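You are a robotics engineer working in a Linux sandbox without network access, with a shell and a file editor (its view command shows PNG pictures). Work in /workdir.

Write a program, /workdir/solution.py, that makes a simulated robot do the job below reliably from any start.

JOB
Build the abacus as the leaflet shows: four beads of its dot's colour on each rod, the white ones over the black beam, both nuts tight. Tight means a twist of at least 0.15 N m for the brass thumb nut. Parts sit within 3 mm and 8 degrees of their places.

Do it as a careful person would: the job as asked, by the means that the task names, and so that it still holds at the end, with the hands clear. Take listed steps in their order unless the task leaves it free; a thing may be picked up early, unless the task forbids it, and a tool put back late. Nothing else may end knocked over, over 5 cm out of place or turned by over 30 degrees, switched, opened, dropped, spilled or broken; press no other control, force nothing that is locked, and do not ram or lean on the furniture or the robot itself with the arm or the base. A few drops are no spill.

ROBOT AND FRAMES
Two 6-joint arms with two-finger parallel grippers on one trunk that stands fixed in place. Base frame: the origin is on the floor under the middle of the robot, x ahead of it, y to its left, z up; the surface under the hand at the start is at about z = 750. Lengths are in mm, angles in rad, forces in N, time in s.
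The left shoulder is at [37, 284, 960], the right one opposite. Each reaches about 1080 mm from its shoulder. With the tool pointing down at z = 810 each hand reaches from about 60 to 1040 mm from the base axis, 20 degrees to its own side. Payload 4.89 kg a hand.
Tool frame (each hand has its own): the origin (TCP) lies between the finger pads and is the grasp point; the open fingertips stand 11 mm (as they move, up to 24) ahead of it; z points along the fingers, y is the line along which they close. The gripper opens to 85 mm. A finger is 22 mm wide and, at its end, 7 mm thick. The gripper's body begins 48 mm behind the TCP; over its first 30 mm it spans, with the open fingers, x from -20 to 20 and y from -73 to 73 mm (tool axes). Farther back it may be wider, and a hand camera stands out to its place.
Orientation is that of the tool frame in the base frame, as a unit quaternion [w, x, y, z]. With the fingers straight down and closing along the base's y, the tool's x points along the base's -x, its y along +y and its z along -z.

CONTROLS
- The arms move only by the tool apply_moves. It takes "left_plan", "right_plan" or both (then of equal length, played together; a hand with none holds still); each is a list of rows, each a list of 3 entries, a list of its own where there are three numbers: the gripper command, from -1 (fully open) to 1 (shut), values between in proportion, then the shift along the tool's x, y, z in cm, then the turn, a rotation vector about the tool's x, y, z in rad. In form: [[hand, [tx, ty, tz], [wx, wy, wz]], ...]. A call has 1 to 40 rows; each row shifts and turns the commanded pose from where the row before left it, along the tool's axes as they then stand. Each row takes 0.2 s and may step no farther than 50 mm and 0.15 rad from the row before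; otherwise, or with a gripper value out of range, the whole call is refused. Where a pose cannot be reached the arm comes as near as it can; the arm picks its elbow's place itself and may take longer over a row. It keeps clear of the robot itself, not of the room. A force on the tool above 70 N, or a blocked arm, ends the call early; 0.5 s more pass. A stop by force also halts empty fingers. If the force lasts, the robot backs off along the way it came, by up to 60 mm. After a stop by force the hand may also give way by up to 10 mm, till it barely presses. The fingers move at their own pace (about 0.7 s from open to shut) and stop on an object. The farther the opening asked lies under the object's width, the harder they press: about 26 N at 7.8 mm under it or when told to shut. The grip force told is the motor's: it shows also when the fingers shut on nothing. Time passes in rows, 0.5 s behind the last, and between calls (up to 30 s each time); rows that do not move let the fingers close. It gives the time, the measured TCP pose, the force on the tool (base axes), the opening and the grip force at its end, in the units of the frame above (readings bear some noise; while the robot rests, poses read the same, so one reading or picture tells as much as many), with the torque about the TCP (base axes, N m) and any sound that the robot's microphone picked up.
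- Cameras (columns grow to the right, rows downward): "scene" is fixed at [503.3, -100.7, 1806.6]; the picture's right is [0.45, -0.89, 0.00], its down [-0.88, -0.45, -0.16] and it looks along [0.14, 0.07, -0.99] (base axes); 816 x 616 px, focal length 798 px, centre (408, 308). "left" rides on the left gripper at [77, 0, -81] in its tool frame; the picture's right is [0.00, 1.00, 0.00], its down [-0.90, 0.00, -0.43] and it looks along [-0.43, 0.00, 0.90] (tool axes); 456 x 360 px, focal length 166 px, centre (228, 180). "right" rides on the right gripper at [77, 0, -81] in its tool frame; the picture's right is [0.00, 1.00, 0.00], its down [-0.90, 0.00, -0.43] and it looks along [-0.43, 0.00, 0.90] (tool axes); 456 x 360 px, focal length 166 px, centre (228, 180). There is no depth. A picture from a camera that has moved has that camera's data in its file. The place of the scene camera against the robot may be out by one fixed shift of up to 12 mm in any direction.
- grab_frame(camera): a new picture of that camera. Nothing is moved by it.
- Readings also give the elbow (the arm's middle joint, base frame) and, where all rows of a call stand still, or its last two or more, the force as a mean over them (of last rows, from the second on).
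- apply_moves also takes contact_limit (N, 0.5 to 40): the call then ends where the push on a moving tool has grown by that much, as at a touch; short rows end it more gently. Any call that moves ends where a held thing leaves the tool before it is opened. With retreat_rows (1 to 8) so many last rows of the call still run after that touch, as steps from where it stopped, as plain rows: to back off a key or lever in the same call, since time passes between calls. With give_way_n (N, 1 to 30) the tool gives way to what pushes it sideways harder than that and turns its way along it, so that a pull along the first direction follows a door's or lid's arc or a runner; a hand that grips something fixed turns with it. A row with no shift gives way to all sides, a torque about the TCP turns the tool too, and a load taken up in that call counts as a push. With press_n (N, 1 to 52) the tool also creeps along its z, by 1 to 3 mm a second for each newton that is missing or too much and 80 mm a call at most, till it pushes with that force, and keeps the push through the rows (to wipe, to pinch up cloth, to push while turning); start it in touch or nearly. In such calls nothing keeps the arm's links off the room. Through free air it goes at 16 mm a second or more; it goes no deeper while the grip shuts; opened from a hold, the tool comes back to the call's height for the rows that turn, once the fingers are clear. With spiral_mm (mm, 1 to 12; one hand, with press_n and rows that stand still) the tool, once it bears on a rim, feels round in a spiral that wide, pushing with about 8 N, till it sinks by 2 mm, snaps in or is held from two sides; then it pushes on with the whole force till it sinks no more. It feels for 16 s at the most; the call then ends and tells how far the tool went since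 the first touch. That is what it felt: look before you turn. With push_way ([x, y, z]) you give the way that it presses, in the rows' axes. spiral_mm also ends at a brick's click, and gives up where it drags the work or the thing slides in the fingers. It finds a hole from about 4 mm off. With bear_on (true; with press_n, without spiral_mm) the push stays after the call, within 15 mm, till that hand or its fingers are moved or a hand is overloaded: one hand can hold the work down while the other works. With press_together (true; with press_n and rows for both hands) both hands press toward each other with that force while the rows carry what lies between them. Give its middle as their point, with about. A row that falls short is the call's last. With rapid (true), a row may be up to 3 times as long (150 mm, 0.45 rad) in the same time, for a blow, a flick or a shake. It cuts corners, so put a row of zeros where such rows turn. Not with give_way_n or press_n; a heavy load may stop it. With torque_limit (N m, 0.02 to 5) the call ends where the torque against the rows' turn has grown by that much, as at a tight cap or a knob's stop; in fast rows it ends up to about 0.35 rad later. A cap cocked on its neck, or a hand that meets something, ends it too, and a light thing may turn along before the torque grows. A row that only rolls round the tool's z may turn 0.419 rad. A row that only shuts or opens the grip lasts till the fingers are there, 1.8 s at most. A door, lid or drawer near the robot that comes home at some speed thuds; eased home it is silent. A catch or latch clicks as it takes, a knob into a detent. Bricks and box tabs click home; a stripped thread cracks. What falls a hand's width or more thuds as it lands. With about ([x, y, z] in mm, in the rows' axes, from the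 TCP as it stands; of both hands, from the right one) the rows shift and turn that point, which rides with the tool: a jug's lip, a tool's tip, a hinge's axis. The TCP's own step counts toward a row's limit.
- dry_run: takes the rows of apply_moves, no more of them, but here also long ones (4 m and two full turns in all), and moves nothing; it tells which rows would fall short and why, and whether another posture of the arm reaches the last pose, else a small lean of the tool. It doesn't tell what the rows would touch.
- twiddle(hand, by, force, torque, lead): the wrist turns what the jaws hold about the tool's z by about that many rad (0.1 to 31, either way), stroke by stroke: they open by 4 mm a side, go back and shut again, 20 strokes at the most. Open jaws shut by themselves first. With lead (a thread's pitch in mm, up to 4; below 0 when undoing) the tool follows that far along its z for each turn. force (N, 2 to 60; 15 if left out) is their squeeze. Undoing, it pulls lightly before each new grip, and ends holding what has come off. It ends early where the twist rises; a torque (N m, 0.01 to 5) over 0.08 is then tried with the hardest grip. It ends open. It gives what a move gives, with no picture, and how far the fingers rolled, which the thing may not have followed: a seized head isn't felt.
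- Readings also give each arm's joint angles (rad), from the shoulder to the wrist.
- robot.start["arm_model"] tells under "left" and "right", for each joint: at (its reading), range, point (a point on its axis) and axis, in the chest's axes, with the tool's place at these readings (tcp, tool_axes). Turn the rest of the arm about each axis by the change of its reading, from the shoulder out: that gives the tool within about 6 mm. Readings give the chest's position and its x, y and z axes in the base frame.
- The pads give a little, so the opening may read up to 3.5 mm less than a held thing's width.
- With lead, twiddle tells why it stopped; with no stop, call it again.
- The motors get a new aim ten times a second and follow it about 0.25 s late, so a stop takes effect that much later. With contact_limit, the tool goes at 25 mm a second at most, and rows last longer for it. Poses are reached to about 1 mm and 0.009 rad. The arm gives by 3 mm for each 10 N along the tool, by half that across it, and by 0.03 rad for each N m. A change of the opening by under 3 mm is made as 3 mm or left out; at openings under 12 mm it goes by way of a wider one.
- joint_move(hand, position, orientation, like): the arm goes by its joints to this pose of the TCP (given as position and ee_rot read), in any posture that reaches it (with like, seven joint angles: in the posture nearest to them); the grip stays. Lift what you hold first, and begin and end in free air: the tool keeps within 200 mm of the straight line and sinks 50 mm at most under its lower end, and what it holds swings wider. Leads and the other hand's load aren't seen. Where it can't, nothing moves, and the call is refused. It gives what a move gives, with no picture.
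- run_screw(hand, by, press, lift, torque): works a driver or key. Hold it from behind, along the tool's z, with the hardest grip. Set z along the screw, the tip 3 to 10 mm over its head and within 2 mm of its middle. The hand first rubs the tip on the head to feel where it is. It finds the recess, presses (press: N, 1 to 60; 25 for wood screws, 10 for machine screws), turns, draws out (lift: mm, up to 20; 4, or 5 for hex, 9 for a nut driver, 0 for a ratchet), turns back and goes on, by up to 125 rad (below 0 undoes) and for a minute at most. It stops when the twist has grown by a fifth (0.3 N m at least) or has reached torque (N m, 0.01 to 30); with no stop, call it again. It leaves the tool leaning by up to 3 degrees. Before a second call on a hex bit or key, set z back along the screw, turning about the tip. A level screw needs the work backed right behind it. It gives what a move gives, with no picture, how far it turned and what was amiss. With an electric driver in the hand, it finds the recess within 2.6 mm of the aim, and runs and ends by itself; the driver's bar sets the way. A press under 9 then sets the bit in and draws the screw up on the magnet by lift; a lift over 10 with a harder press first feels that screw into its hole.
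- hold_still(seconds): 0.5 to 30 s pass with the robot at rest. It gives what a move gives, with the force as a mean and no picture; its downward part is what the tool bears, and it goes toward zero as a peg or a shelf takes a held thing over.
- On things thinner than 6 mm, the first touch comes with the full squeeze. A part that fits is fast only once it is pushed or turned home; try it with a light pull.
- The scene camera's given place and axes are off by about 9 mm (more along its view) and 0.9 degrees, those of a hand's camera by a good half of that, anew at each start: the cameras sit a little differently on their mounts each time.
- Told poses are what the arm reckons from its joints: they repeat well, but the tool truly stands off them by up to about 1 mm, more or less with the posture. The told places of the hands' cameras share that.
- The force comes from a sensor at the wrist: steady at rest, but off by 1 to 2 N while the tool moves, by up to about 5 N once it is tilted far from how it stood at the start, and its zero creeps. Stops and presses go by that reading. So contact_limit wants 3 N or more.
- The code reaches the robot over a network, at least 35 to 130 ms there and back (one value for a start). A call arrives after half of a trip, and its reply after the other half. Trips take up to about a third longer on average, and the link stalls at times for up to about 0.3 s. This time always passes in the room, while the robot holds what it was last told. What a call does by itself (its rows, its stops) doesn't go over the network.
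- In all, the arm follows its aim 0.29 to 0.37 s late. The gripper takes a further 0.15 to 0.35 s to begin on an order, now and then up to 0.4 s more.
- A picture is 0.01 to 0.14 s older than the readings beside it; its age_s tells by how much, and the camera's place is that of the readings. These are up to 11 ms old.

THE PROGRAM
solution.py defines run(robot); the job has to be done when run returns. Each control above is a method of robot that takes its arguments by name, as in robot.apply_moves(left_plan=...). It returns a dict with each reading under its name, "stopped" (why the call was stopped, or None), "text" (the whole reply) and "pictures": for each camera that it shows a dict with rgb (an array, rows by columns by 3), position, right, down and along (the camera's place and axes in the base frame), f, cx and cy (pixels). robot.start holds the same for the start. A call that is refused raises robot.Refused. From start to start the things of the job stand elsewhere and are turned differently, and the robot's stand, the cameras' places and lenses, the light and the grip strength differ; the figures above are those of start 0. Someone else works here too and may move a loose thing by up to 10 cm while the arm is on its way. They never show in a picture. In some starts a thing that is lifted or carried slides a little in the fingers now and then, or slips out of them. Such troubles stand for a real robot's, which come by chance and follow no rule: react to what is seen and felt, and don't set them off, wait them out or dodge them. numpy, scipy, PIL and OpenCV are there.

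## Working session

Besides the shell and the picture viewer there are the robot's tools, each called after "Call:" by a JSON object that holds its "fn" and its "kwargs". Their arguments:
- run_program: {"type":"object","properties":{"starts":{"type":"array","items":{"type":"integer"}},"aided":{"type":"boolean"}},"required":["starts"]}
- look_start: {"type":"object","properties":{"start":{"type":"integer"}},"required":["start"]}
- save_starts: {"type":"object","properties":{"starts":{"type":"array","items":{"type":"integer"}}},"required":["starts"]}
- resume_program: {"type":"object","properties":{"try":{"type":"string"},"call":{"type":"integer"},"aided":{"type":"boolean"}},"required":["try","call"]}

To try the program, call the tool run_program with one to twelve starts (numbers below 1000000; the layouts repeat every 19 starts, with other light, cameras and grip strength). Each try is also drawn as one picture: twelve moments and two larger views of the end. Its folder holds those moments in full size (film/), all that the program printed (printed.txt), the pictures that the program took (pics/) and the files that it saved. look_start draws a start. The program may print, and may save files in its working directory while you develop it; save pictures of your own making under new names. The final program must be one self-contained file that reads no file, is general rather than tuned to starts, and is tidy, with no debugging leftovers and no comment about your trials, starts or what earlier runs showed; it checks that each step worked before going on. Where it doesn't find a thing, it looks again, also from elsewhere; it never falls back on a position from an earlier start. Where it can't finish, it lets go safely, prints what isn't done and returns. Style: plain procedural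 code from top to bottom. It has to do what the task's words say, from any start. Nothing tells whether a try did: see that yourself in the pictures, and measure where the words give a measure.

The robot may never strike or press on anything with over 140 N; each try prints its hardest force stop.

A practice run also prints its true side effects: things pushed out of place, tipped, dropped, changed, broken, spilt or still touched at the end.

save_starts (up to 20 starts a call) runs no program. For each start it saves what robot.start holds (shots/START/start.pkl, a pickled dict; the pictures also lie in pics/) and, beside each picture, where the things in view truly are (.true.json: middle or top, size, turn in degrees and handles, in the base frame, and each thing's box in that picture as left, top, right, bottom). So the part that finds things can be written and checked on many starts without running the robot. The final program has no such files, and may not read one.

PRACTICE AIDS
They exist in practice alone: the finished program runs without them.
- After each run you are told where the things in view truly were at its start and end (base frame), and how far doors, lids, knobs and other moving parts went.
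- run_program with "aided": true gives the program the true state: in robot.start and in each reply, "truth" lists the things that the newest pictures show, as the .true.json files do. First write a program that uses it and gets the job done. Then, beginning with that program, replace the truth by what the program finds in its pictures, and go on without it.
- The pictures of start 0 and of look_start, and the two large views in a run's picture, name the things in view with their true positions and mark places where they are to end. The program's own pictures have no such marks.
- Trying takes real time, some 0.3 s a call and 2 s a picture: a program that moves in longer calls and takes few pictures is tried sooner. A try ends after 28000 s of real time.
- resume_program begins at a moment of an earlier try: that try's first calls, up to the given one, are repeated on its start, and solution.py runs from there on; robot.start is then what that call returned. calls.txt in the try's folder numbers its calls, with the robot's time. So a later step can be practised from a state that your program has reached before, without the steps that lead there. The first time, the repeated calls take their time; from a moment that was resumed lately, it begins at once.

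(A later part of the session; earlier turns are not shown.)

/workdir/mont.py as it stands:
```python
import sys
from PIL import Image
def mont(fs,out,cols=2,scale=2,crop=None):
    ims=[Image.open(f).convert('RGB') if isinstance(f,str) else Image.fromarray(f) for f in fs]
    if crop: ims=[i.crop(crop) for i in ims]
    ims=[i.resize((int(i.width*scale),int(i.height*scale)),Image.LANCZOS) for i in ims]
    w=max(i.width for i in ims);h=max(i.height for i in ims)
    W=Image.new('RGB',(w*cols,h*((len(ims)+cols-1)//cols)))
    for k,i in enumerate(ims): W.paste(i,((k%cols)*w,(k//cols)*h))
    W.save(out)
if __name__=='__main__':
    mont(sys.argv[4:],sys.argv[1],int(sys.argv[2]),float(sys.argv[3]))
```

```bash
cd /workdir && cat src/70_build.py
```

```text
# ---------------------------------------------------------------- fitting the parts

def tint(view, y, z):
    """How much of its dot's colour shows at the far side of a bead's place: about 0.8 if the bead is there."""
    dot = np.median(tones_at(view, apply(state["stand"], circle(3, 0, DOT_X, y))), 0)[:2]
    middle, points = place_on_stand(y, z)[0], lathe(((9, 3), (11, 3)))
    away = unit((middle - view["pose"][0]) * (1, 1, 0))
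    points = points[(points @ away > 1) & (np.abs(points @ np.cross(away, UP)) > 3.2)]
    return min(np.percentile(tones_at(view, middle + points)[:, :2] @ dot / max(dot @ dot, 0.2), 70), 0.85)


def sits(view, part):
    """Whether the picture shows a part at its place on the stand, by its outline and, if it is a coloured
    bead, by its colour. It must show clearly unless the hand has felt the part go on."""
    kind, y, z = part
    screens = [box for box in fitted_boxes() if box[0][0][2] > state["stand"][0][2] + z + 4]
    view, goal = dict(view, screens=view["screens"] + screens), place_on_stand(y, z)
    tilt = 0.03 if kind in BARS else 0.01
    pose, share = fit_pose([view], goal, SHAPES[kind], (0.6, 0.6, 2, tilt, tilt, 0.005), (2, 1.5, 1))
    if kind == "bead":
        share += max(tint(view, y, z) * (z < SHOULDER) - 0.5, -0.1)
    ends = np.array([[0, -POSTS[1], 0], [0, POSTS[1], 0]]) * (kind in BARS)
    least = 0.3 if part in state["felt"] else 0.42
    return share > least and np.abs(apply(pose, ends) - apply(goal, ends)).max() < 2.2


def check(hand, part):
    """Looks at the stand from its front for a part in its place; if need be from elsewhere and with the
    other hand. A bead that was overlooked before is found under the next one, and both then count."""
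    kind, y, z = part
    above = [(kind, y, z + 16)] * (kind == "bead" and z + 16 < SHOULDER - 16)
    state["fitted"].append(part)
    for viewer, (distance, yaw, lean) in itertools.product((hand, other(hand)), ((230, 0, 0.6), (275, 0.6, 0.4))):
        park(other(viewer))
        view = view_from(viewer, place_on_stand(y / 2, z / 2 + 20)[0], distance, -side(viewer) * yaw, lean)
        if view and track_stand([view]):
            upper = [bead for bead in above if sits(view, bead)]
            if upper or sits(view, part):
                state["fitted"] += upper
                return True
    state["fitted"].remove(part)
    return False


def lined_up(hand, part):
    """The tool pose, next to the present one, in which the held part is exactly over its place."""
    kind, y, _ = part
    grip, target = state["held"][hand]["grip"], place_on_stand(y, HOVER[kind])
    now = chain(tool(hand), grip)[1]
    if kind in BARS:
        R = target[1] @ spin(np.pi * (now[:, 1] @ target[1][:, 1] < 0)) @ grip[1].T
    else:
        R = swing(-tool(hand)[1][:, 2] if kind == "nut" else now[:, 2], UP) @ tool(hand)[1]
    return target[0] - R @ grip[0], R


def aim(hand, part):
    """Brings the held part over its place, measuring it and the stand; tells whether it is there.
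    If the part hides too much of the stand, that is measured from farther off and then only confirmed."""
    kind, y, _ = part
    least = 0.45
    for attempt in range(4):
        pose = over_place(hand, part, state["held"][hand]["grip"], obstacles(hand))
        if pose is None:
            return False
        before, views = place_on_stand(y, 0)[0], []
        for x in (-45, 45) if kind in BARS else (0,):
            goal = shifted(pose, state["stand"][1] @ (x, 0, 6 + 10 * attempt))
            if reaches(hand, goal) and travel(hand, goal):
                views.append(look(hand))
            if not holds(hand):
                return False
        if not views or not measure_grip(hand, views[-1]):
            continue
        if not track_stand(views, least):
            view = view_from(hand, before, 300, 0.5 * (-1) ** attempt, 0.3)
            if not holds(hand) or not (view and track_stand([view])):
                return False
            least = 0.33
            continue
        exact = lined_up(hand, part)
        if (np.linalg.norm(place_on_stand(y, 0)[0] - before) < 10 and reaches(hand, exact, -4)
                and np.linalg.norm(turn_vector(pose[1].T @ exact[1])) < 0.15):
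            return True
    return False


def line_up(hand, part, off):
    """Sets the held part exactly over its place, or off it by so much along the stand's x and y."""
    pose = shifted(lined_up(hand, part), state["stand"][1] @ (*off, 0))
    middle = state["held"][hand]["grip"][0]
    glide(hand, shifted(pose, UP * 3), 15)
    settle(hand, pose)
    shift_to(hand, apply(pose, middle) - tool(hand)[1] @ middle)


def thread(hand, part):
    """Lowers the held bead or bar onto its rod or posts and lets it slide home."""
    kind = part[0]
    for off in ((0, 0), (0, 0), (1.3, 0), (-1.3, 0), (0, 1.2), (0, -1.2)):
        if not (holds(hand) and aim(hand, part)):
            return
        line_up(hand, part, off)
        start = tool(hand)[0]
        if feel_down(hand, start - UP * 12, 1.5, 3.0) < 1.5:
            feel_down(hand, start - UP * (HOVER[kind] - RELEASE[kind]), 2.0 if kind in BARS else 3.0)
        if start[2] - tool(hand)[0][2] > ENGAGED[kind]:
            state["felt"].add(part)
            rise(hand, bool(state["now"]["stopped"]))
            let_go(hand)
            shift_to(hand, start + UP * 15, 15)
            return
        shift_to(hand, start, 5)


def post_grasp(hand, y, boxes):
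    """The best pose in which a hand holds a post from the front, low down; or None."""
    best = (np.inf, None)
    for z, lean, yaw in itertools.product((30, 40, 50), np.radians((45, 55)), np.radians(np.arange(-60, 61, 15))):
        R = leaning(yaw, lean)
        pose = (place_on_stand(y, z)[0] - 14 * R[:, 2], R)
        back = shifted(pose, 45 * unit(R[:, 0] * (1, 1, 0)) + UP * 10)
        if reaches(hand, pose, 10) and reaches(hand, back):
            room = min(min(room_for(hand, p, POST_OPEN, boxes)) for p in [back] + between(hand, back, pose, 16))
            cost = 0.3 * abs(yaw) - min(room, 5) + max(posture(hand, pose)[0] - 780, 0) / 30
            if room > 1.5 and cost < best[0]:
                best = (cost, (back, pose))
    return best[1]


def hold_post(hand, y):
    """Grips a post; gives the pose to draw back to afterwards, or None."""
    set_fingers(hand, POST_OPEN)
    for _ in range(3):
        way = post_grasp(hand, y, obstacles(hand))
        if way is None or not travel(hand, way[0]):
            return None
        before = place_on_stand(y, 0)[0]
        if not track_stand([look(hand)]):
            view = view_from(hand, state["stand"][0], 250, 0, 0.6)
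            if not (view and track_stand([view])):
                continue
            travel(hand, way[0])
        moved = place_on_stand(y, 0)[0] - before
        if np.linalg.norm(moved) > 5:
            continue
        settle(hand, shifted(way[0], moved))
        if feel_down(hand, way[1][0] + moved, 4.0) < 3:
            set_fingers(hand, 0)
            if 11 < gap(hand) < 19:
                return way[0][0] - way[1][0]
        leave_post(hand, way[0][0] - tool(hand)[0])
    return None


def leave_post(hand, back):
    set_fingers(hand, POST_OPEN)
    shift_to(hand, tool(hand)[0] + back, 10)


def in_reach(stand, spare):
    """Whether the bars and both nuts can be fitted with upright tools to a stand at this pose."""
    def upright_at(hand, y, more):
        return reaches(hand, (apply(stand, (0, y, HOVER["nut"] + 33)), DOWN), spare + more)

    return all(upright_at(hand_beside(y), y, 10) for y in POSTS) and upright_at("right", 0, 0)


def misses_at(thing, misses):
    return sum(np.linalg.norm(thing["pose"][0] - place) < 15 for place in misses)


def can_take(thing, stand):
    """Whether a hand could grasp a thing if the stand stood at this pose."""
    actual, state["stand"] = state["stand"], stand
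    feasible = any(plan_grasp(hand, thing, None, [])[1] is not None for hand in HANDS)
    state["stand"] = actual
    return feasible


def frame_distance(thing, stand):
    """How far a thing lies from the row of rods and posts."""
    return distance_to(thing["pose"][0], (stand, (0, POSTS[0], -30), (0, POSTS[1], STUD_TOP)))


def plan_slide(things, hemmed):
    """The best shift of the stand and the things that lie in its way; or None."""
    plate = box_points((-PLATE[0], -PLATE[1], -PLATE[2] + 3), (PLATE[0], PLATE[1], 0), 10)
    options = []
    for shift in itertools.product(range(0, -211, -15), range(-105, 106, 15), (0,)):
        shift = np.array(shift, float)
        stand = shifted(state["stand"], shift)
        if not in_reach(stand, 12) or min(map(edge_distance, apply(stand, corners(-np.array(PLATE), PLATE)))) < 5:
            continue
        swept = np.vstack([apply(state["stand"], plate) + shift * t for t in np.arange(1, 7) / 6])
        if clearance(swept, [(state["board"], *rest) for rest in RESTS]) < 8:
            continue
        blocking = [thing for thing in things if clearance(swept, [thing_box(thing)]) < 10]
        cost = np.linalg.norm(shift) + sum(300 if thing["kind"] in BARS else 40 for thing in blocking)
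        for thing in things:
            if thing["kind"] in BARS or thing["pose"][0][0] > stand[0][0]:
                cost += 2 * max((105 if thing["kind"] in BARS else 140) - frame_distance(thing, stand), 0)
        options.append((cost, shift, blocking))
    for _, shift, blocking in sorted(options, key=lambda option: option[0])[:60:1 if hemmed is None else 3]:
        if hemmed is None or can_take(hemmed, shifted(state["stand"], shift)):
            return shift, blocking
    return None


def pull_cost(y):
    """A pull on one post also turns the stand, so the nearer post is best unless the other lags behind."""
    hand, turned = hand_beside(y), heading(chain(invert(state["board"]), state["stand"])[1][:, 0])
    return (np.linalg.norm(place_on_stand(y, 0)[0] - state["roots"][hand]) + 600 * turned * side(hand)
            + 2000 * (post_grasp(hand, y, fixtures()) is None))


def slide_stand(hemmed=None):
    """Slides the stand to where upright tools reach it, and away from a thing that it hems in.
    What lies in its way is laid aside first. Tells whether the stand is then well placed."""
    misses = []
    for _ in range(16):
        if in_reach(state["stand"], 3) and (hemmed is None or can_take(hemmed, state["stand"])):
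            return True
        things = [thing for thing in state["things"] if thing["sure"] - 0.15 * misses_at(thing, misses) > 0.4]
        plan = plan_slide(things, hemmed)
        if plan is None:
            break
        shift, blocking = plan
        if blocking:
            hand = take(blocking[0], sort_of(blocking[0]), None, misses_at(blocking[0], misses))
            if hand:
                ends = (state["stand"], shifted(state["stand"], shift))
                lay_down(hand, [(stand, (-150, -130, -20), (130, 130, 20)) for stand in ends])
            else:
                misses.append(blocking[0]["pose"][0])
                survey()
            continue
        y = min(POSTS, key=pull_cost)
        hand = hand_beside(y)
        park(other(hand))
        back = hold_post(hand, y)
        if back is not None:
            start = tool(hand)[0]
            feel_down(hand, start + shift, 4.0, 8.0)
            state["stand"] = shifted(state["stand"], (tool(hand)[0] - start) * (1, 1, 0))
            leave_post(hand, back)
            view = view_from(hand, state["stand"][0], 250, 0, 0.6)
        if back is None or not (view and track_stand([view])):
            survey()
    return False


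def aim_nut(hand, part):
    """As aim; the nut must also lie on the tool's axis, about which it will be turned."""
    return aim(hand, part) and abs(state["held"][hand]["grip"][0][0]) < 1.5


def turn_in(hand):
    """Turns the nut under a light push, as far as the wrist goes."""
    rows = int(np.clip((2.3 - posture(hand, tool(hand))[1]) / 0.1, 5, 16))
    play(hand, [(np.zeros(3), (0, 0, 0.1))] * rows, press_n=5)


def start_nut(hand, part):
    """Sets the held nut on its stud and turns it till the thread has taken it.
    If it misses the stud, it is set on again and feels round for it."""
    for attempt in range(4):
        if not (holds(hand) and aim_nut(hand, part)):
            return False
        line_up(hand, part, (0, 0))
        start = tool(hand)[0]
        feel_down(hand, start - UP * (HOVER["nut"] - RELEASE["nut"]), 1.0, 3.0)
        if attempt and start[2] - tool(hand)[0][2] < ENGAGED["nut"]:
            play(hand, [(np.zeros(3), np.zeros(3))] * 2, press_n=6, spiral_mm=3)
        turn_in(hand)
        if not holds(hand):
            return False
        if start[2] - tool(hand)[0][2] > ENGAGED["nut"]:
            return True
        rise(hand, 14, 3)
    return False


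def nut_on_stud(hand, part):
    """Where a nut is that stands on the stud, at whatever height; or None."""
    _, y, z = part
    view = view_from(hand, place_on_stand(y, z)[0], 190, 0, 0.6)
    for up in range(0, 13, 2) if view and track_stand([view]) else ():
        if sits(view, ("nut", y, z + up)):
            return place_on_stand(y, z + up)[0]
    return None


def grip_nut(hand, part):
    """Grips a nut that stands loose on its stud, and turns it in."""
    grip, place = holding(0, 0, 17), nut_on_stud(hand, part)
    pose = over_place(hand, part, grip, obstacles(hand))
    if place is None or pose is None or not travel(hand, shifted(pose, UP * 15)):
        return False
    settle(hand, shifted(pose, UP * 15))
    feel_down(hand, place - pose[1] @ grip[0], 2.0)
    state["held"][hand] = {"kind": "nut", "colour": None, "grip": grip}
    set_fingers(hand, 0)
    if holds(hand):
        turn_in(hand)
    return holds(hand)


def tighten(hand):
    """Turns the nut between the fingers till it is tight; tells whether it became so."""
    for _ in range(6):
        state["now"] = state["robot"].twiddle(hand=hand, by=12, force=15, torque=NUT_TORQUE, lead=1)
        if "torque asked" in str(state["now"]["stopped"]):
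            return True
    return False


def screw_on(hand, part, begin):
    """Screws a nut tight while the other hand holds the stand by the other post.
    begin brings the hand with the nut onto the thread."""
    back = hold_post(other(hand), -part[1])
    if back is None:
        return
    if begin(hand, part):
        if tighten(hand):
            state["felt"].add(part)
        let_go(hand)
        rise(hand, 35, 8)
    leave_post(other(hand), back)
    park(other(hand))


def finished(hand, part):
    """Whether a part that has left the hand sits in its place. A nut must also have been felt
    to come tight; one that stands loose on its stud is tightened first."""
    if part[0] == "nut" and part not in state["felt"]:
        hand = hand_beside(part[1])
        park(other(hand))
        if nut_on_stud(hand, part) is not None:
            screw_on(hand, part, grip_nut)
    return (part[0] != "nut" or part in state["felt"]) and check(hand, part)


def add(part, colour=None):
    """Finds a loose part and fits it to the stand, trying again where something goes wrong."""
    if part in state["fitted"]:
        return
    kind, wanted, misses, released_by = part[0], (part[0], colour), [], None

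    def promise(thing):
        if sort_of(thing) == wanted:
            return min(thing["sure"], 0.9) - 0.15 * misses_at(thing, misses)
        if {sort_of(thing), wanted} == LOOK_ALIKE:
            return 0.65 - abs(thing["sure"] - 0.75) - 0.15 * misses_at(thing, misses)
        return 0.0

    def likely(thing):
        return promise(thing) > 0.57

    for attempt in range(24):
        if not any(map(likely, state["things"])):
            survey()
        if not any(map(likely, state["things"])) and attempt % 3 != 2:
            if released_by and finished(released_by, part):
                return
            search(likely)
        thing = max(state["things"], key=promise, default=None)
        if thing is None or promise(thing) < 0.2:
            misses.clear()
            continue
        hand = take(thing, wanted, part, misses_at(thing, misses))
        if hand is None:
            misses.append(thing["pose"][0])
            beside_stand = frame_distance(thing, state["stand"]) < 170 and floor_at(thing["pose"][0]) != PLATE_Z
            if beside_stand and sort_of(thing) == wanted and misses_at(thing, misses) == 2:
                slide_stand(thing)
            if not thing["shunned"]:
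                survey()
            continue
        if state["held"][hand]["direct"] and kind != "nut":
            thread(hand, part)
        elif state["held"][hand]["direct"] and aim_nut(hand, part):
            screw_on(hand, part, start_nut)
        if holds(hand):
            lay_down(hand)
            continue
        if finished(hand, part):
            return
        released_by = hand
        survey()
    raise GiveUp("the %s could not be fitted" % " ".join(filter(None, (colour, kind))))


def build():
    """The leaflet's steps in their order."""
    get_bearings()
    survey()
    for first in (0, 2):
        for y, colour in zip(RODS, state["colours"]):
            for level in (first, first + 1):
                add(("bead", y, 8.0 + 16 * level), colour)
    survey()
    if not slide_stand():
        raise GiveUp("the stand cannot be brought within reach")
    add(("beam", 0.0, SHOULDER + BAR[2]))
    for y in RODS:
        add(("bead", y, SHOULDER + 2 * BAR[2] + 8), "white")
    add(("top bar", 0.0, POST_TOP + BAR[2]))
    for y in POSTS:
        add(("nut", y, POST_TOP + 2 * BAR[2] + 10))


def withdraw(hand):
    """Sets down whatever the hand still has, and takes it clear."""
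    try:
        if holds(hand):
            lay_down(hand)
    except GiveUp:
        feel_down(hand, np.append(tool(hand)[0][:2], TABLE_Z), 5.0)
    if gap(hand) < POST_OPEN:
        let_go(hand)
    park(hand)


def run(robot):
    start = robot.start
    state.update(
        robot=robot, now=start,
        # The room: poses of the stand and the board, the leaflet's gap and turn, the loose things.
        stand=None, board=None, leaflet=(LEAFLET_GAP, 0.0), things=[],
        # The job: the rods' colours, and the parts (kind, y, z on the stand) seen in place and felt to go on.
        colours=None, fitted=[], felt=set(),
        # The hands: what they hold, the opening asked, the way they came, and their shoulders.
        held=dict.fromkeys(HANDS), opening=dict.fromkeys(HANDS, 85), trails={hand: [] for hand in HANDS},
        roots={hand: np.add(start["chest position"], start["arm_model"][hand]["point"][0]) for hand in HANDS},
        # Corrections of the cameras' brightness and seats, and of the arms' readings.
        gains={camera: gain_for(start["pictures"][camera]) for camera in CAMERAS},
        mounts={camera: np.zeros(6) for camera in CAMERAS},
        offsets={hand: np.zeros(3) for hand in HANDS}, discords={hand: [] for hand in HANDS})
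    try:
        build()
        print("The abacus is built and both nuts are tight.")
    except (GiveUp, robot.Refused) as why:
        print("Not done: %s." % why)
        for kind, count in COUNTS.items():
            missing = count - sum(part[0] == kind for part in state["fitted"])
            if missing:
                print("Still to be fitted: %d x %s" % (missing, kind))
    for hand in HANDS:
        withdraw(hand)
```

Call:
{"fn": "run_program", "kwargs": {"starts": [200,201,202,203,204,205,206,207,208,209,210,211], "aided": false}}

```text
start 200: the program ran to its end; ended at 1303 s after 557 calls; force stops 0; side effects: none; picture: runs/034_start200/film.png
truly, at the start (base frame, mm): red abacus bead middle [624.0, 269.0, 758.0], turned 165.0 degrees; yellow abacus bead middle [856.0, 38.0, 767.0], turned -163.0 degrees; blue abacus bead middle [631.0, 213.0, 767.0], turned -91.0 degrees; red abacus bead middle [681.0, -25.0, 767.0], turned 49.0 degrees; yellow abacus bead middle [567.0, -22.0, 767.0], turned 117.0 degrees; blue abacus bead middle [706.0, 74.0, 767.0], turned -124.0 degrees; red abacus bead middle [617.0, 318.0, 758.0], turned 77.0 degrees; yellow abacus bead middle [556.0, -133.0, 767.0], turned -163.0 degrees; blue abacus bead middle [552.0, -90.0, 767.0], turned 1.0 degrees; red abacus bead middle [538.0, 134.0, 767.0], turned -146.0 degrees; yellow abacus bead middle [646.0, -167.0, 767.0], turned 8.0 degrees; blue abacus bead middle [542.0, 48.0, 767.0], turned 90.0 degrees; white abacus bead middle [649.0, 95.0, 767.0], turned -90.0 degrees; white abacus bead middle [771.0, 212.0, 767.0], turned -90.0 degrees; white abacus bead middle [787.0, 85.0, 767.0], turned 100.0 degrees; black abacus beam middle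 [720.0, -255.0, 772.0], turned 0.0 degrees
truly, at the end (base frame, mm): red abacus bead middle [761.0, -23.0, 833.0], turned 83.0 degrees; yellow abacus bead middle [762.0, -69.0, 833.0], turned -157.0 degrees; blue abacus bead middle [761.0, -114.0, 833.0], turned -139.0 degrees; red abacus bead middle [761.0, -23.0, 785.0], turned 102.0 degrees; yellow abacus bead middle [761.0, -68.0, 785.0], turned 101.0 degrees; blue abacus bead middle [761.0, -114.0, 785.0], turned -96.0 degrees; red abacus bead middle [761.0, -24.0, 801.0], turned 121.0 degrees; yellow abacus bead middle [761.0, -69.0, 817.0], turned -160.0 degrees; blue abacus bead middle [762.0, -113.0, 817.0], turned -49.0 degrees; red abacus bead middle [761.0, -23.0, 817.0], turned 150.0 degrees; yellow abacus bead middle [761.0, -69.0, 801.0], turned 20.0 degrees; blue abacus bead middle [762.0, -114.0, 801.0], turned 90.0 degrees; white abacus bead middle [761.0, -24.0, 877.0], turned -135.0 degrees; white abacus bead middle [761.0, -69.0, 877.0], turned -90.0 degrees; white abacus bead middle [761.0, -113.0, 877.0], turned 157.0 degrees; black abacus beam middle [761.0, -69.0, 863.0], turned -90.0 degrees
The abacus is built and both nuts are tight.

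start 201: the program ran to its end; ended at 1333 s after 587 calls; force stops 0; side effects: none; picture: runs/034_start201/film.png
truly, at the start (base frame, mm): red abacus bead middle [741.0, 478.0, 758.0], turned 58.0 degrees; yellow abacus bead middle [957.0, 163.0, 767.0], turned 7.0 degrees; blue abacus bead middle [672.0, 368.0, 767.0], turned 160.0 degrees; red abacus bead middle [778.0, 290.0, 767.0], turned 85.0 degrees; yellow abacus bead middle [689.0, 300.0, 767.0], turned -90.0 degrees; blue abacus bead middle [787.0, 166.0, 767.0], turned -50.0 degrees; red abacus bead middle [816.0, 463.0, 758.0], turned -50.0 degrees; yellow abacus bead middle [825.0, 291.0, 767.0], turned 155.0 degrees; blue abacus bead middle [665.0, 182.0, 767.0], turned -47.0 degrees; red abacus bead middle [687.0, 249.0, 767.0], turned 70.0 degrees; yellow abacus bead middle [653.0, 9.0, 767.0], turned -104.0 degrees; blue abacus bead middle [627.0, 269.0, 762.0], turned -150.0 degrees; white abacus bead middle [750.0, 245.0, 767.0], turned -90.0 degrees; white abacus bead middle [950.0, 225.0, 767.0], turned -71.0 degrees; white abacus bead middle [869.0, 245.0, 767.0], turned -90.0 degrees; black abacus beam middle [820.0, -105.0, 772.0], turned 0.0 degrees
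truly, at the end (base frame, mm): red abacus bead middle [762.0, 127.0, 833.0], turned 133.0 degrees; yellow abacus bead middle [775.0, 84.0, 833.0], turned 29.0 degrees; blue abacus bead middle [787.0, 40.0, 801.0], turned -73.0 degrees; red abacus bead middle [763.0, 126.0, 785.0], turned 74.0 degrees; yellow abacus bead middle [775.0, 84.0, 785.0], turned -26.0 degrees; blue abacus bead middle [788.0, 41.0, 785.0], turned -52.0 degrees; red abacus bead middle [763.0, 126.0, 817.0], turned -76.0 degrees; yellow abacus bead middle [775.0, 84.0, 801.0], turned -165.0 degrees; blue abacus bead middle [788.0, 40.0, 817.0], turned -32.0 degrees; red abacus bead middle [762.0, 126.0, 801.0], turned 48.0 degrees; yellow abacus bead middle [775.0, 84.0, 817.0], turned -96.0 degrees; blue abacus bead middle [788.0, 40.0, 833.0], turned -32.0 degrees; white abacus bead middle [762.0, 127.0, 877.0], turned -28.0 degrees; white abacus bead middle [787.0, 41.0, 877.0], turned -51.0 degrees; white abacus bead middle [775.0, 84.0, 877.0], turned -88.0 degrees; black abacus beam middle [776.0, 83.0, 863.0], turned 106.0 degrees
The abacus is built and both nuts are tight.

start 202: the program ran to its end; ended at 1274 s after 555 calls; force stops 0; side effects: none; picture: runs/034_start202/film.png
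truly, at the start (base frame, mm): red abacus bead middle [612.0, 255.0, 758.0], turned -61.0 degrees; yellow abacus bead middle [807.0, 10.0, 767.0], turned -7.0 degrees; blue abacus bead middle [645.0, 307.0, 758.0], turned -37.0 degrees; red abacus bead middle [566.0, -94.0, 767.0], turned 62.0 degrees; yellow abacus bead middle [539.0, 100.0, 767.0], turned -90.0 degrees; blue abacus bead middle [618.0, -2.0, 767.0], turned -32.0 degrees; red abacus bead middle [552.0, 279.0, 758.0], turned 109.0 degrees; yellow abacus bead middle [660.0, 102.0, 767.0], turned -90.0 degrees; blue abacus bead middle [492.0, 114.0, 767.0], turned -177.0 degrees; red abacus bead middle [505.0, -135.0, 767.0], turned 167.0 degrees; yellow abacus bead middle [510.0, -226.0, 767.0], turned 146.0 degrees; blue abacus bead middle [513.0, 40.0, 767.0], turned -116.0 degrees; white abacus bead middle [641.0, -82.0, 767.0], turned -165.0 degrees; white abacus bead middle [701.0, 30.0, 767.0], turned -81.0 degrees; white abacus bead middle [783.0, -61.0, 767.0], turned 79.0 degrees; black abacus beam middle [670.0, -305.0, 772.0], turned 0.0 degrees
truly, at the end (base frame, mm): red abacus bead middle [714.0, -77.0, 817.0], turned -96.0 degrees; yellow abacus bead middle [713.0, -122.0, 833.0], turned -17.0 degrees; blue abacus bead middle [712.0, -168.0, 785.0], turned 50.0 degrees; red abacus bead middle [714.0, -77.0, 801.0], turned 49.0 degrees; yellow abacus bead middle [713.0, -123.0, 801.0], turned -88.0 degrees; blue abacus bead middle [711.0, -168.0, 833.0], turned -25.0 degrees; red abacus bead middle [714.0, -78.0, 785.0], turned 142.0 degrees; yellow abacus bead middle [713.0, -122.0, 785.0], turned -92.0 degrees; blue abacus bead middle [713.0, -168.0, 801.0], turned -173.0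 degrees; red abacus bead middle [713.0, -78.0, 833.0], turned -161.0 degrees; yellow abacus bead middle [713.0, -123.0, 817.0], turned 162.0 degrees; blue abacus bead middle [712.0, -168.0, 817.0], turned -45.0 degrees; white abacus bead middle [714.0, -77.0, 877.0], turned -153.0 degrees; white abacus bead middle [712.0, -167.0, 877.0], turned -31.0 degrees; white abacus bead middle [714.0, -122.0, 877.0], turned -61.0 degrees; black abacus beam middle [714.0, -123.0, 863.0], turned 89.0 degrees
The abacus is built and both nuts are tight.

start 203: the program ran to its end; ended at 1361 s after 590 calls; force stops 0; side effects: none; picture: runs/034_start203/film.png
truly, at the start (base frame, mm): red abacus bead middle [621.0, 246.0, 762.0], turned 79.0 degrees; yellow abacus bead middle [891.0, 170.0, 767.0], turned 165.0 degrees; blue abacus bead middle [815.0, 303.0, 758.0], turned -99.0 degrees; red abacus bead middle [789.0, 64.0, 767.0], turned -86.0 degrees; yellow abacus bead middle [648.0, -114.0, 767.0], turned -132.0 degrees; blue abacus bead middle [765.0, -17.0, 767.0], turned 67.0 degrees; red abacus bead middle [673.0, 296.0, 758.0], turned -78.0 degrees; yellow abacus bead middle [670.0, -57.0, 767.0], turned 171.0 degrees; blue abacus bead middle [645.0, 64.0, 767.0], turned -128.0 degrees; red abacus bead middle [819.0, 156.0, 767.0], turned -170.0 degrees; yellow abacus bead middle [674.0, -218.0, 767.0], turned 115.0 degrees; blue abacus bead middle [675.0, 113.0, 767.0], turned -87.0 degrees; white abacus bead middle [809.0, 107.0, 767.0], turned -86.0 degrees; white abacus bead middle [854.0, 92.0, 767.0], turned -112.0 degrees; white abacus bead middle [945.0, 29.0, 767.0], turned 66.0 degrees; black abacus beam middle [820.0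, -255.0, 772.0], turned 0.0 degrees
truly, at the end (base frame, mm): red abacus bead middle [822.0, -23.0, 833.0], turned -132.0 degrees; yellow abacus bead middle [820.0, -68.0, 785.0], turned 142.0 degrees; blue abacus bead middle [818.0, -114.0, 833.0], turned -156.0 degrees; red abacus bead middle [821.0, -23.0, 801.0], turned -7.0 degrees; yellow abacus bead middle [821.0, -68.0, 817.0], turned -128.0 degrees; blue abacus bead middle [819.0, -114.0, 801.0], turned 66.0 degrees; red abacus bead middle [822.0, -23.0, 817.0], turned -61.0 degrees; yellow abacus bead middle [820.0, -69.0, 801.0], turned 150.0 degrees; blue abacus bead middle [819.0, -113.0, 817.0], turned -70.0 degrees; red abacus bead middle [821.0, -23.0, 785.0], turned 129.0 degrees; yellow abacus bead middle [820.0, -68.0, 833.0], turned 101.0 degrees; blue abacus bead middle [819.0, -114.0, 785.0], turned -114.0 degrees; white abacus bead middle [820.0, -68.0, 877.0], turned -73.0 degrees; white abacus bead middle [822.0, -23.0, 877.0], turned -46.0 degrees; white abacus bead middle [819.0, -113.0, 877.0], turned 95.0 degrees; black abacus beam middle [820.0, -69.0, 863.0], turned 88.0 degrees
The abacus is built and both nuts are tight.

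start 204: the program ran to its end; ended at 1305 s after 555 calls; force stops 0; side effects: none; picture: runs/034_start204/film.png
truly, at the start (base frame, mm): red abacus bead middle [775.0, 338.0, 758.0], turned -162.0 degrees; yellow abacus bead middle [821.0, 178.0, 767.0], turned -44.0 degrees; blue abacus bead middle [722.0, 366.0, 758.0], turned 31.0 degrees; red abacus bead middle [664.0, 112.0, 767.0], turned -160.0 degrees; yellow abacus bead middle [625.0, 214.0, 767.0], turned -72.0 degrees; blue abacus bead middle [668.0, 56.0, 767.0], turned 149.0 degrees; red abacus bead middle [742.0, 418.0, 758.0], turned 151.0 degrees; yellow abacus bead middle [656.0, -14.0, 767.0], turned -55.0 degrees; blue abacus bead middle [603.0, 165.0, 767.0], turned 121.0 degrees; red abacus bead middle [728.0, -45.0, 767.0], turned 66.0 degrees; yellow abacus bead middle [690.0, -147.0, 767.0], turned 118.0 degrees; blue abacus bead middle [604.0, -2.0, 767.0], turned 163.0 degrees; white abacus bead middle [734.0, 55.0, 767.0], turned 31.0 degrees; white abacus bead middle [821.0, 262.0, 767.0], turned -90.0 degrees; white abacus bead middle [877.0, 133.0, 767.0], turned 139.0 degrees; black abacus beam middle [770.0, -205.0, 772.0], turned 0.0 degrees
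truly, at the end (base frame, mm): red abacus bead middle [809.0, 24.0, 833.0], turned 172.0 degrees; yellow abacus bead middle [809.0, -20.0, 817.0], turned -43.0 degrees; blue abacus bead middle [808.0, -65.0, 785.0], turned -35.0 degrees; red abacus bead middle [809.0, 25.0, 785.0], turned 157.0 degrees; yellow abacus bead middle [809.0, -20.0, 785.0], turned -57.0 degrees; blue abacus bead middle [808.0, -65.0, 833.0], turned 155.0 degrees; red abacus bead middle [809.0, 24.0, 817.0], turned 111.0 degrees; yellow abacus bead middle [809.0, -21.0, 801.0], turned -79.0 degrees; blue abacus bead middle [808.0, -65.0, 801.0], turned -143.0 degrees; red abacus bead middle [809.0, 25.0, 801.0], turned 80.0 degrees; yellow abacus bead middle [809.0, -21.0, 833.0], turned 136.0 degrees; blue abacus bead middle [808.0, -65.0, 817.0], turned 104.0 degrees; white abacus bead middle [808.0, -65.0, 877.0], turned 18.0 degrees; white abacus bead middle [809.0, 25.0, 877.0], turned -45.0 degrees; white abacus bead middle [808.0, -21.0, 877.0], turned 162.0 degrees; black abacus beam middle [808.0, -21.0, 863.0], turned 89.0 degrees
The abacus is built and both nuts are tight.

start 205: the program ran to its end; ended at 1395 s after 612 calls; force stops 0; side effects: none; picture: runs/034_start205/film.png
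truly, at the start (base frame, mm): red abacus bead middle [749.0, 343.0, 758.0], turned -158.0 degrees; yellow abacus bead middle [806.0, 170.0, 767.0], turned 128.0 degrees; blue abacus bead middle [811.0, 282.0, 767.0], turned 130.0 degrees; red abacus bead middle [721.0, 3.0, 767.0], turned 57.0 degrees; yellow abacus bead middle [694.0, -95.0, 767.0], turned 57.0 degrees; blue abacus bead middle [733.0, 102.0, 767.0], turned -95.0 degrees; red abacus bead middle [678.0, 333.0, 758.0], turned 46.0 degrees; yellow abacus bead middle [571.0, 82.0, 762.0], turned 96.0 degrees; blue abacus bead middle [608.0, 28.0, 767.0], turned -121.0 degrees; red abacus bead middle [610.0, 203.0, 767.0], turned 138.0 degrees; yellow abacus bead middle [644.0, -101.0, 767.0], turned -179.0 degrees; blue abacus bead middle [572.0, -126.0, 758.0], turned -125.0 degrees; white abacus bead middle [711.0, 153.0, 767.0], turned -40.0 degrees; white abacus bead middle [886.0, 147.0, 767.0], turned 81.0 degrees; white abacus bead middle [888.0, 53.0, 767.0], turned 138.0 degrees; black abacus beam middle [770.0, -205.0, 772.0], turned 0.0 degrees
truly, at the end (base frame, mm): red abacus bead middle [809.0, 24.0, 833.0], turned 158.0 degrees; yellow abacus bead middle [809.0, -20.0, 785.0], turned 112.0 degrees; blue abacus bead middle [809.0, -66.0, 785.0], turned -129.0 degrees; red abacus bead middle [808.0, 25.0, 801.0], turned 75.0 degrees; yellow abacus bead middle [808.0, -20.0, 801.0], turned 72.0 degrees; blue abacus bead middle [809.0, -66.0, 801.0], turned 39.0 degrees; red abacus bead middle [809.0, 25.0, 817.0], turned 48.0 degrees; yellow abacus bead middle [808.0, -21.0, 833.0], turned 115.0 degrees; blue abacus bead middle [808.0, -66.0, 817.0], turned -98.0 degrees; red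 abacus bead middle [808.0, 25.0, 785.0], turned 165.0 degrees; yellow abacus bead middle [808.0, -20.0, 817.0], turned -178.0 degrees; blue abacus bead middle [809.0, -65.0, 833.0], turned -111.0 degrees; white abacus bead middle [807.0, 24.0, 877.0], turned -37.0 degrees; white abacus bead middle [809.0, -21.0, 877.0], turned 76.0 degrees; white abacus bead middle [809.0, -65.0, 877.0], turned 144.0 degrees; black abacus beam middle [808.0, -20.0, 863.0], turned 91.0 degrees
The abacus is built and both nuts are tight.

start 206: the program ran to its end; ended at 1289 s after 574 calls; force stops 0; side effects: none; picture: runs/034_start206/film.png
truly, at the start (base frame, mm): red abacus bead middle [536.0, 400.0, 758.0], turned -107.0 degrees; yellow abacus bead middle [792.0, 104.0, 767.0], turned 26.0 degrees; blue abacus bead middle [490.0, 300.0, 767.0], turned 152.0 degrees; red abacus bead middle [582.0, 116.0, 767.0], turned -6.0 degrees; yellow abacus bead middle [511.0, 242.0, 767.0], turned 24.0 degrees; blue abacus bead middle [605.0, 191.0, 767.0], turned -81.0 degrees; red abacus bead middle [679.0, 452.0, 758.0], turned -38.0 degrees; yellow abacus bead middle [676.0, 263.0, 767.0], turned -146.0 degrees; blue abacus bead middle [474.0, 186.0, 761.0], turned -55.0 degrees; red abacus bead middle [503.0, 129.0, 767.0], turned -134.0 degrees; yellow abacus bead middle [520.0, -53.0, 767.0], turned -112.0 degrees; blue abacus bead middle [604.0, -38.0, 767.0], turned -168.0 degrees; white abacus bead middle [627.0, 18.0, 767.0], turned 57.0 degrees; white abacus bead middle [725.0, 252.0, 767.0], turned 91.0 degrees; white abacus bead middle [769.0, 186.0, 767.0], turned 125.0 degrees; black abacus beam middle [670.0, -155.0, 772.0], turned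 0.0 degrees
truly, at the end (base frame, mm): red abacus bead middle [710.0, 75.0, 833.0], turned -73.0 degrees; yellow abacus bead middle [711.0, 30.0, 817.0], turned 79.0 degrees; blue abacus bead middle [711.0, -15.0, 785.0], turned 115.0 degrees; red abacus bead middle [710.0, 75.0, 801.0], turned -61.0 degrees; yellow abacus bead middle [711.0, 30.0, 801.0], turned 19.0 degrees; blue abacus bead middle [711.0, -16.0, 801.0], turned -13.0 degrees; red abacus bead middle [710.0, 75.0, 817.0], turned -21.0 degrees; yellow abacus bead middle [711.0, 30.0, 785.0], turned -142.0 degrees; blue abacus bead middle [711.0, -15.0, 833.0], turned 2.0 degrees; red abacus bead middle [710.0, 75.0, 785.0], turned -178.0 degrees; yellow abacus bead middle [710.0, 30.0, 833.0], turned -114.0 degrees; blue abacus bead middle [711.0, -15.0, 817.0], turned -103.0 degrees; white abacus bead middle [711.0, -14.0, 877.0], turned 115.0 degrees; white abacus bead middle [710.0, 29.0, 877.0], turned 91.0 degrees; white abacus bead middle [711.0, 74.0, 877.0], turned 161.0 degrees; black abacus beam middle [711.0, 30.0, 863.0], turned 90.0 degrees
The abacus is built and both nuts are tight.

start 207: the program ran to its end; ended at 1357 s after 568 calls; force stops 0; side effects: none; picture: runs/034_start207/film.png
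truly, at the start (base frame, mm): red abacus bead middle [678.0, 270.0, 767.0], turned -16.0 degrees; yellow abacus bead middle [887.0, 196.0, 767.0], turned 75.0 degrees; blue abacus bead middle [788.0, 358.0, 758.0], turned -3.0 degrees; red abacus bead middle [811.0, 143.0, 767.0], turned -90.0 degrees; yellow abacus bead middle [689.0, 200.0, 767.0], turned -90.0 degrees; blue abacus bead middle [771.0, 28.0, 767.0], turned 30.0 degrees; red abacus bead middle [774.0, 406.0, 758.0], turned 135.0 degrees; yellow abacus bead middle [707.0, 57.0, 767.0], turned -135.0 degrees; blue abacus bead middle [659.0, 54.0, 767.0], turned 157.0 degrees; red abacus bead middle [651.0, -39.0, 767.0], turned -13.0 degrees; yellow abacus bead middle [758.0, -103.0, 767.0], turned -108.0 degrees; blue abacus bead middle [750.0, 211.0, 767.0], turned -128.0 degrees; white abacus bead middle [742.0, 117.0, 767.0], turned -169.0 degrees; white abacus bead middle [927.0, 42.0, 767.0], turned 8.0 degrees; white abacus bead middle [869.0, 145.0, 767.0], turned -90.0 degrees; black abacus beam middle [820.0, -205.0, 772.0], turned 0.0 degrees
truly, at the end (base frame, mm): red abacus bead middle [810.0, 24.0, 785.0], turned -15.0 degrees; yellow abacus bead middle [808.0, -21.0, 833.0], turned 71.0 degrees; blue abacus bead middle [806.0, -65.0, 785.0], turned 8.0 degrees; red abacus bead middle [812.0, 24.0, 801.0], turned -93.0 degrees; yellow abacus bead middle [809.0, -21.0, 801.0], turned -95.0 degrees; blue abacus bead middle [807.0, -66.0, 801.0], turned 77.0 degrees; red abacus bead middle [811.0, 24.0, 833.0], turned -110.0 degrees; yellow abacus bead middle [808.0, -20.0, 785.0], turned -147.0 degrees; blue abacus bead middle [806.0, -67.0, 817.0], turned -70.0 degrees; red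 abacus bead middle [812.0, 24.0, 817.0], turned 78.0 degrees; yellow abacus bead middle [808.0, -20.0, 817.0], turned -119.0 degrees; blue abacus bead middle [806.0, -67.0, 833.0], turned 14.0 degrees; white abacus bead middle [812.0, 24.0, 877.0], turned -119.0 degrees; white abacus bead middle [806.0, -66.0, 877.0], turned 57.0 degrees; white abacus bead middle [809.0, -21.0, 877.0], turned -93.0 degrees; black abacus beam middle [809.0, -20.0, 863.0], turned 87.0 degrees
The abacus is built and both nuts are tight.

start 208: the program ran to its end; ended at 1223 s after 528 calls; force stops 0; side effects: none; picture: runs/034_start208/film.png
truly, at the start (base frame, mm): red abacus bead middle [667.0, 434.0, 758.0], turned -17.0 degrees; yellow abacus bead middle [781.0, 209.0, 767.0], turned -47.0 degrees; blue abacus bead middle [585.0, 262.0, 767.0], turned 176.0 degrees; red abacus bead middle [652.0, 69.0, 767.0], turned 31.0 degrees; yellow abacus bead middle [539.0, 117.0, 767.0], turned 54.0 degrees; blue abacus bead middle [647.0, 130.0, 767.0], turned 26.0 degrees; red abacus bead middle [698.0, 378.0, 758.0], turned -88.0 degrees; yellow abacus bead middle [710.0, 202.0, 767.0], turned -90.0 degrees; blue abacus bead middle [550.0, 212.0, 767.0], turned 114.0 degrees; red abacus bead middle [563.0, -152.0, 767.0], turned -148.0 degrees; yellow abacus bead middle [555.0, 45.0, 767.0], turned 74.0 degrees; blue abacus bead middle [724.0, 121.0, 767.0], turned -122.0 degrees; white abacus bead middle [662.0, -2.0, 767.0], turned -21.0 degrees; white abacus bead middle [835.0, 100.0, 767.0], turned -177.0 degrees; white abacus bead middle [829.0, -12.0, 767.0], turned 75.0 degrees; black abacus beam middle [720.0, -205.0, 772.0], turned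 0.0 degrees
truly, at the end (base frame, mm): red abacus bead middle [763.0, 25.0, 833.0], turned 36.0 degrees; yellow abacus bead middle [762.0, -21.0, 817.0], turned -49.0 degrees; blue abacus bead middle [762.0, -65.0, 833.0], turned -147.0 degrees; red abacus bead middle [763.0, 24.0, 785.0], turned 14.0 degrees; yellow abacus bead middle [762.0, -21.0, 833.0], turned 66.0 degrees; blue abacus bead middle [762.0, -65.0, 817.0], turned 68.0 degrees; red abacus bead middle [762.0, 24.0, 817.0], turned -41.0 degrees; yellow abacus bead middle [763.0, -20.0, 785.0], turned -90.0 degrees; blue abacus bead middle [761.0, -65.0, 785.0], turned 154.0 degrees; red abacus bead middle [763.0, 25.0, 801.0], turned 158.0 degrees; yellow abacus bead middle [762.0, -21.0, 801.0], turned 53.0 degrees; blue abacus bead middle [761.0, -66.0, 801.0], turned -142.0 degrees; white abacus bead middle [761.0, -20.0, 877.0], turned -23.0 degrees; white abacus bead middle [761.0, -65.0, 877.0], turned -118.0 degrees; white abacus bead middle [763.0, 25.0, 877.0], turned -117.0 degrees; black abacus beam middle [761.0, -20.0, 863.0], turned 89.0 degrees
The abacus is built and both nuts are tight.

start 209: the program ran to its end; ended at 1612 s after 680 calls; force stops 0; side effects: none; picture: runs/034_start209/film.png
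truly, at the start (base frame, mm): red abacus bead middle [715.0, 230.0, 767.0], turned 116.0 degrees; yellow abacus bead middle [853.0, -26.0, 767.0], turned 165.0 degrees; blue abacus bead middle [706.0, 310.0, 758.0], turned -115.0 degrees; red abacus bead middle [650.0, 23.0, 767.0], turned 180.0 degrees; yellow abacus bead middle [616.0, 168.0, 767.0], turned 163.0 degrees; blue abacus bead middle [677.0, -50.0, 767.0], turned 0.0 degrees; red abacus bead middle [577.0, 299.0, 758.0], turned 48.0 degrees; yellow abacus bead middle [710.0, 152.0, 767.0], turned -90.0 degrees; blue abacus bead middle [677.0, -123.0, 767.0], turned -105.0 degrees; red abacus bead middle [582.0, 97.0, 767.0], turned -113.0 degrees; yellow abacus bead middle [564.0, -226.0, 767.0], turned 34.0 degrees; blue abacus bead middle [556.0, -37.0, 767.0], turned -155.0 degrees; white abacus bead middle [622.0, -63.0, 767.0], turned -170.0 degrees; white abacus bead middle [755.0, 138.0, 767.0], turned 81.0 degrees; white abacus bead middle [789.0, 84.0, 767.0], turned -32.0 degrees; black abacus beam middle [720.0, -255.0, 772.0], turned 0.0 degrees
truly, at the end (base frame, mm): red abacus bead middle [760.0, -23.0, 817.0], turned 66.0 degrees; yellow abacus bead middle [759.0, -69.0, 833.0], turned 91.0 degrees; blue abacus bead middle [759.0, -114.0, 833.0], turned -89.0 degrees; red abacus bead middle [760.0, -24.0, 785.0], turned 146.0 degrees; yellow abacus bead middle [759.0, -70.0, 785.0], turned 147.0 degrees; blue abacus bead middle [757.0, -114.0, 785.0], turned -37.0 degrees; red abacus bead middle [760.0, -24.0, 833.0], turned 6.0 degrees; yellow abacus bead middle [759.0, -68.0, 801.0], turned -92.0 degrees; blue abacus bead middle [759.0, -114.0, 817.0], turned -94.0 degrees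; red abacus bead middle [759.0, -24.0, 801.0], turned -153.0 degrees; yellow abacus bead middle [759.0, -69.0, 817.0], turned 13.0 degrees; blue abacus bead middle [757.0, -114.0, 801.0], turned 168.0 degrees; white abacus bead middle [758.0, -69.0, 877.0], turned -164.0 degrees; white abacus bead middle [759.0, -24.0, 877.0], turned 41.0 degrees; white abacus bead middle [757.0, -114.0, 877.0], turned 13.0 degrees; black abacus beam middle [758.0, -68.0, 863.0], turned 89.0 degrees
The abacus is built and both nuts are tight.

start 210: the program ran to its end; ended at 1557 s after 668 calls; force stops 0; side effects: none; picture: runs/034_start210/film.png
truly, at the start (base frame, mm): red abacus bead middle [814.0, 287.0, 758.0], turned 94.0 degrees; yellow abacus bead middle [957.0, 51.0, 767.0], turned 133.0 degrees; blue abacus bead middle [746.0, 235.0, 758.0], turned -83.0 degrees; red abacus bead middle [810.0, 43.0, 767.0], turned -90.0 degrees; yellow abacus bead middle [701.0, 93.0, 767.0], turned -59.0 degrees; blue abacus bead middle [764.0, -28.0, 767.0], turned 1.0 degrees; red abacus bead middle [624.0, 160.0, 761.0], turned 28.0 degrees; yellow abacus bead middle [642.0, -33.0, 767.0], turned 55.0 degrees; blue abacus bead middle [638.0, 64.0, 767.0], turned 77.0 degrees; red abacus bead middle [698.0, -131.0, 767.0], turned -138.0 degrees; yellow abacus bead middle [726.0, -184.0, 767.0], turned -147.0 degrees; blue abacus bead middle [691.0, 45.0, 767.0], turned -90.0 degrees; white abacus bead middle [749.0, 45.0, 767.0], turned -90.0 degrees; white abacus bead middle [860.0, 119.0, 767.0], turned -112.0 degrees; white abacus bead middle [870.0, 174.0, 767.0], turned 166.0 degrees; black abacus beam middle [820.0, -305.0, 772.0], turned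 0.0 degrees
truly, at the end (base frame, mm): red abacus bead middle [801.0, -45.0, 817.0], turned 95.0 degrees; yellow abacus bead middle [796.0, -90.0, 817.0], turned 91.0 degrees; blue abacus bead middle [793.0, -135.0, 785.0], turned -96.0 degrees; red abacus bead middle [800.0, -45.0, 785.0], turned -91.0 degrees; yellow abacus bead middle [798.0, -90.0, 785.0], turned -101.0 degrees; blue abacus bead middle [793.0, -135.0, 817.0], turned 27.0 degrees; red abacus bead middle [801.0, -45.0, 801.0], turned -73.0 degrees; yellow abacus bead middle [797.0, -90.0, 833.0], turned 65.0 degrees; blue abacus bead middle [792.0, -135.0, 801.0], turned 39.0 degrees; red abacus bead middle [801.0, -45.0, 833.0], turned -170.0 degrees; yellow abacus bead middle [797.0, -90.0, 801.0], turned -164.0 degrees; blue abacus bead middle [793.0, -134.0, 833.0], turned -50.0 degrees; white abacus bead middle [801.0, -46.0, 877.0], turned -73.0 degrees; white abacus bead middle [793.0, -135.0, 877.0], turned -118.0 degrees; white abacus bead middle [796.0, -90.0, 877.0], turned -83.0 degrees; black abacus beam middle [796.0, -90.0, 863.0], turned 85.0 degrees
The abacus is built and both nuts are tight.

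start 211: the program ran to its end; ended at 1355 s after 597 calls; force stops 0; side effects: none; picture: runs/034_start211/film.png
truly, at the start (base frame, mm): red abacus bead middle [695.0, 172.0, 767.0], turned 3.0 degrees; yellow abacus bead middle [955.0, 82.0, 767.0], turned 109.0 degrees; blue abacus bead middle [790.0, 296.0, 758.0], turned -127.0 degrees; red abacus bead middle [783.0, -41.0, 767.0], turned 176.0 degrees; yellow abacus bead middle [798.0, -169.0, 767.0], turned 136.0 degrees; blue abacus bead middle [838.0, 2.0, 767.0], turned -130.0 degrees; red abacus bead middle [880.0, 201.0, 767.0], turned 10.0 degrees; yellow abacus bead middle [825.0, 156.0, 767.0], turned 44.0 degrees; blue abacus bead middle [709.0, 7.0, 767.0], turned 107.0 degrees; red abacus bead middle [840.0, -110.0, 767.0], turned -94.0 degrees; yellow abacus bead middle [694.0, -81.0, 767.0], turned -114.0 degrees; blue abacus bead middle [674.0, 111.0, 761.0], turned -58.0 degrees; white abacus bead middle [767.0, 91.0, 767.0], turned -30.0 degrees; white abacus bead middle [921.0, 212.0, 767.0], turned -90.0 degrees; white abacus bead middle [1007.0, 83.0, 767.0], turned -157.0 degrees; black abacus beam middle [870.0, -255.0, 772.0], turned 0.0 degrees
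truly, at the end (base frame, mm): red abacus bead middle [833.0, 8.0, 817.0], turned 33.0 degrees; yellow abacus bead middle [830.0, -37.0, 801.0], turned 121.0 degrees; blue abacus bead middle [828.0, -82.0, 785.0], turned -160.0 degrees; red abacus bead middle [833.0, 8.0, 801.0], turned 33.0 degrees; yellow abacus bead middle [830.0, -37.0, 817.0], turned 134.0 degrees; blue abacus bead middle [828.0, -83.0, 833.0], turned -124.0 degrees; red abacus bead middle [834.0, 8.0, 785.0], turned 28.0 degrees; yellow abacus bead middle [831.0, -38.0, 785.0], turned 24.0 degrees; blue abacus bead middle [827.0, -83.0, 817.0], turned 109.0 degrees; red abacus bead middle [833.0, 7.0, 833.0], turned -98.0 degrees; yellow abacus bead middle [830.0, -38.0, 833.0], turned 124.0 degrees; blue abacus bead middle [828.0, -83.0, 801.0], turned 84.0 degrees; white abacus bead middle [831.0, -38.0, 877.0], turned -31.0 degrees; white abacus bead middle [834.0, 8.0, 877.0], turned -93.0 degrees; white abacus bead middle [828.0, -82.0, 877.0], turned -153.0 degrees; black abacus beam middle [831.0, -38.0, 863.0], turned 87.0 degrees
The abacus is built and both nuts are tight.
```

```bash
cd /workdir && python3 -c "
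import glob
from mont import mont
fs=[sorted(glob.glob(d+'/pics/*.png'))[-1] for d in sorted(glob.glob('runs/034_*'))]
print(fs)
mont(fs,'tmp/a.png',4,1.5,(70,30,390,270))"; ls runs/034_start200; head -c 1200 runs/034_start200/calls.txt; echo; grep -h twiddle runs/034_start200/calls.txt | cut -c1-400
```

```text
['runs/034_start200/pics/613_left.png', 'runs/034_start201/pics/644_left.png', 'runs/034_start202/pics/609_left.png', 'runs/034_start203/pics/647_left.png', 'runs/034_start204/pics/612_left.png', 'runs/034_start205/pics/669_left.png', 'runs/034_start206/pics/630_left.png', 'runs/034_start207/pics/626_left.png', 'runs/034_start208/pics/583_left.png', 'runs/034_start209/pics/739_left.png', 'runs/034_start210/pics/726_left.png', 'runs/034_start211/pics/655_left.png']
calls.txt
film
film.png
pics
printed.txt
solution.py
1 2.6 s apply_moves
2 5.2 s apply_moves
3 5.2 s grab_frame
4 10.1 s apply_moves
5 10.2 s grab_frame
6 12.8 s apply_moves
7 12.8 s grab_frame
8 16.1 s apply_moves
9 16.2 s grab_frame
10 18.1 s apply_moves
11 18.1 s grab_frame
12 20.1 s apply_moves
13 20.2 s grab_frame
14 23.5 s apply_moves
15 23.5 s grab_frame
16 26.4 s apply_moves
17 26.5 s grab_frame
18 31.7 s apply_moves
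19 36.5 s apply_moves
20 36.5 s grab_frame
21 40.0 s apply_moves
22 40.1 s grab_frame
23 43.4 s apply_moves
24 43.5 s grab_frame
25 45.2 s apply_moves
26 45.2 s grab_frame
27 47.1 s apply_moves
28 47.2 s grab_frame
29 50.4 s apply_moves
30 50.5 s grab_frame
31 53.0 s apply_moves
32 53.2 s grab_frame
33 57.9 s apply_moves
34 58.2 s grab_frame
35 58.5 s grab_frame
36 68.8 s apply_moves
37 72.6 s apply_moves
38 73.6 s apply_moves
39 73.6 s grab_frame
40 76.1 s apply_moves
41 76.1 s grab_frame
42 77.9 s apply_moves
43 78.8 s apply_moves
44 82.3 s apply_moves
45 83.3 s apply_moves
46 84.6 s apply_moves
47 85.6 s apply_moves
48 87.5 s apply_moves
49 92.8 s apply_moves
50 92.9 s grab_frame
51 93.9 s apply_moves
52 94.8 s apply_moves
53 95.7 s apply_moves
54 96.7 s apply_moves
55 97.6 s apply_moves
56 100.2 s apply_moves
490 897.8 s twiddle
491 951.5 s twiddle
492 1004.7 s twiddle
493 1019.5 s twiddle
546 1165.0 s twiddle
547 1219.8 s twiddle
548 1264.2 s twiddle
549 1287.0 s twiddle
```

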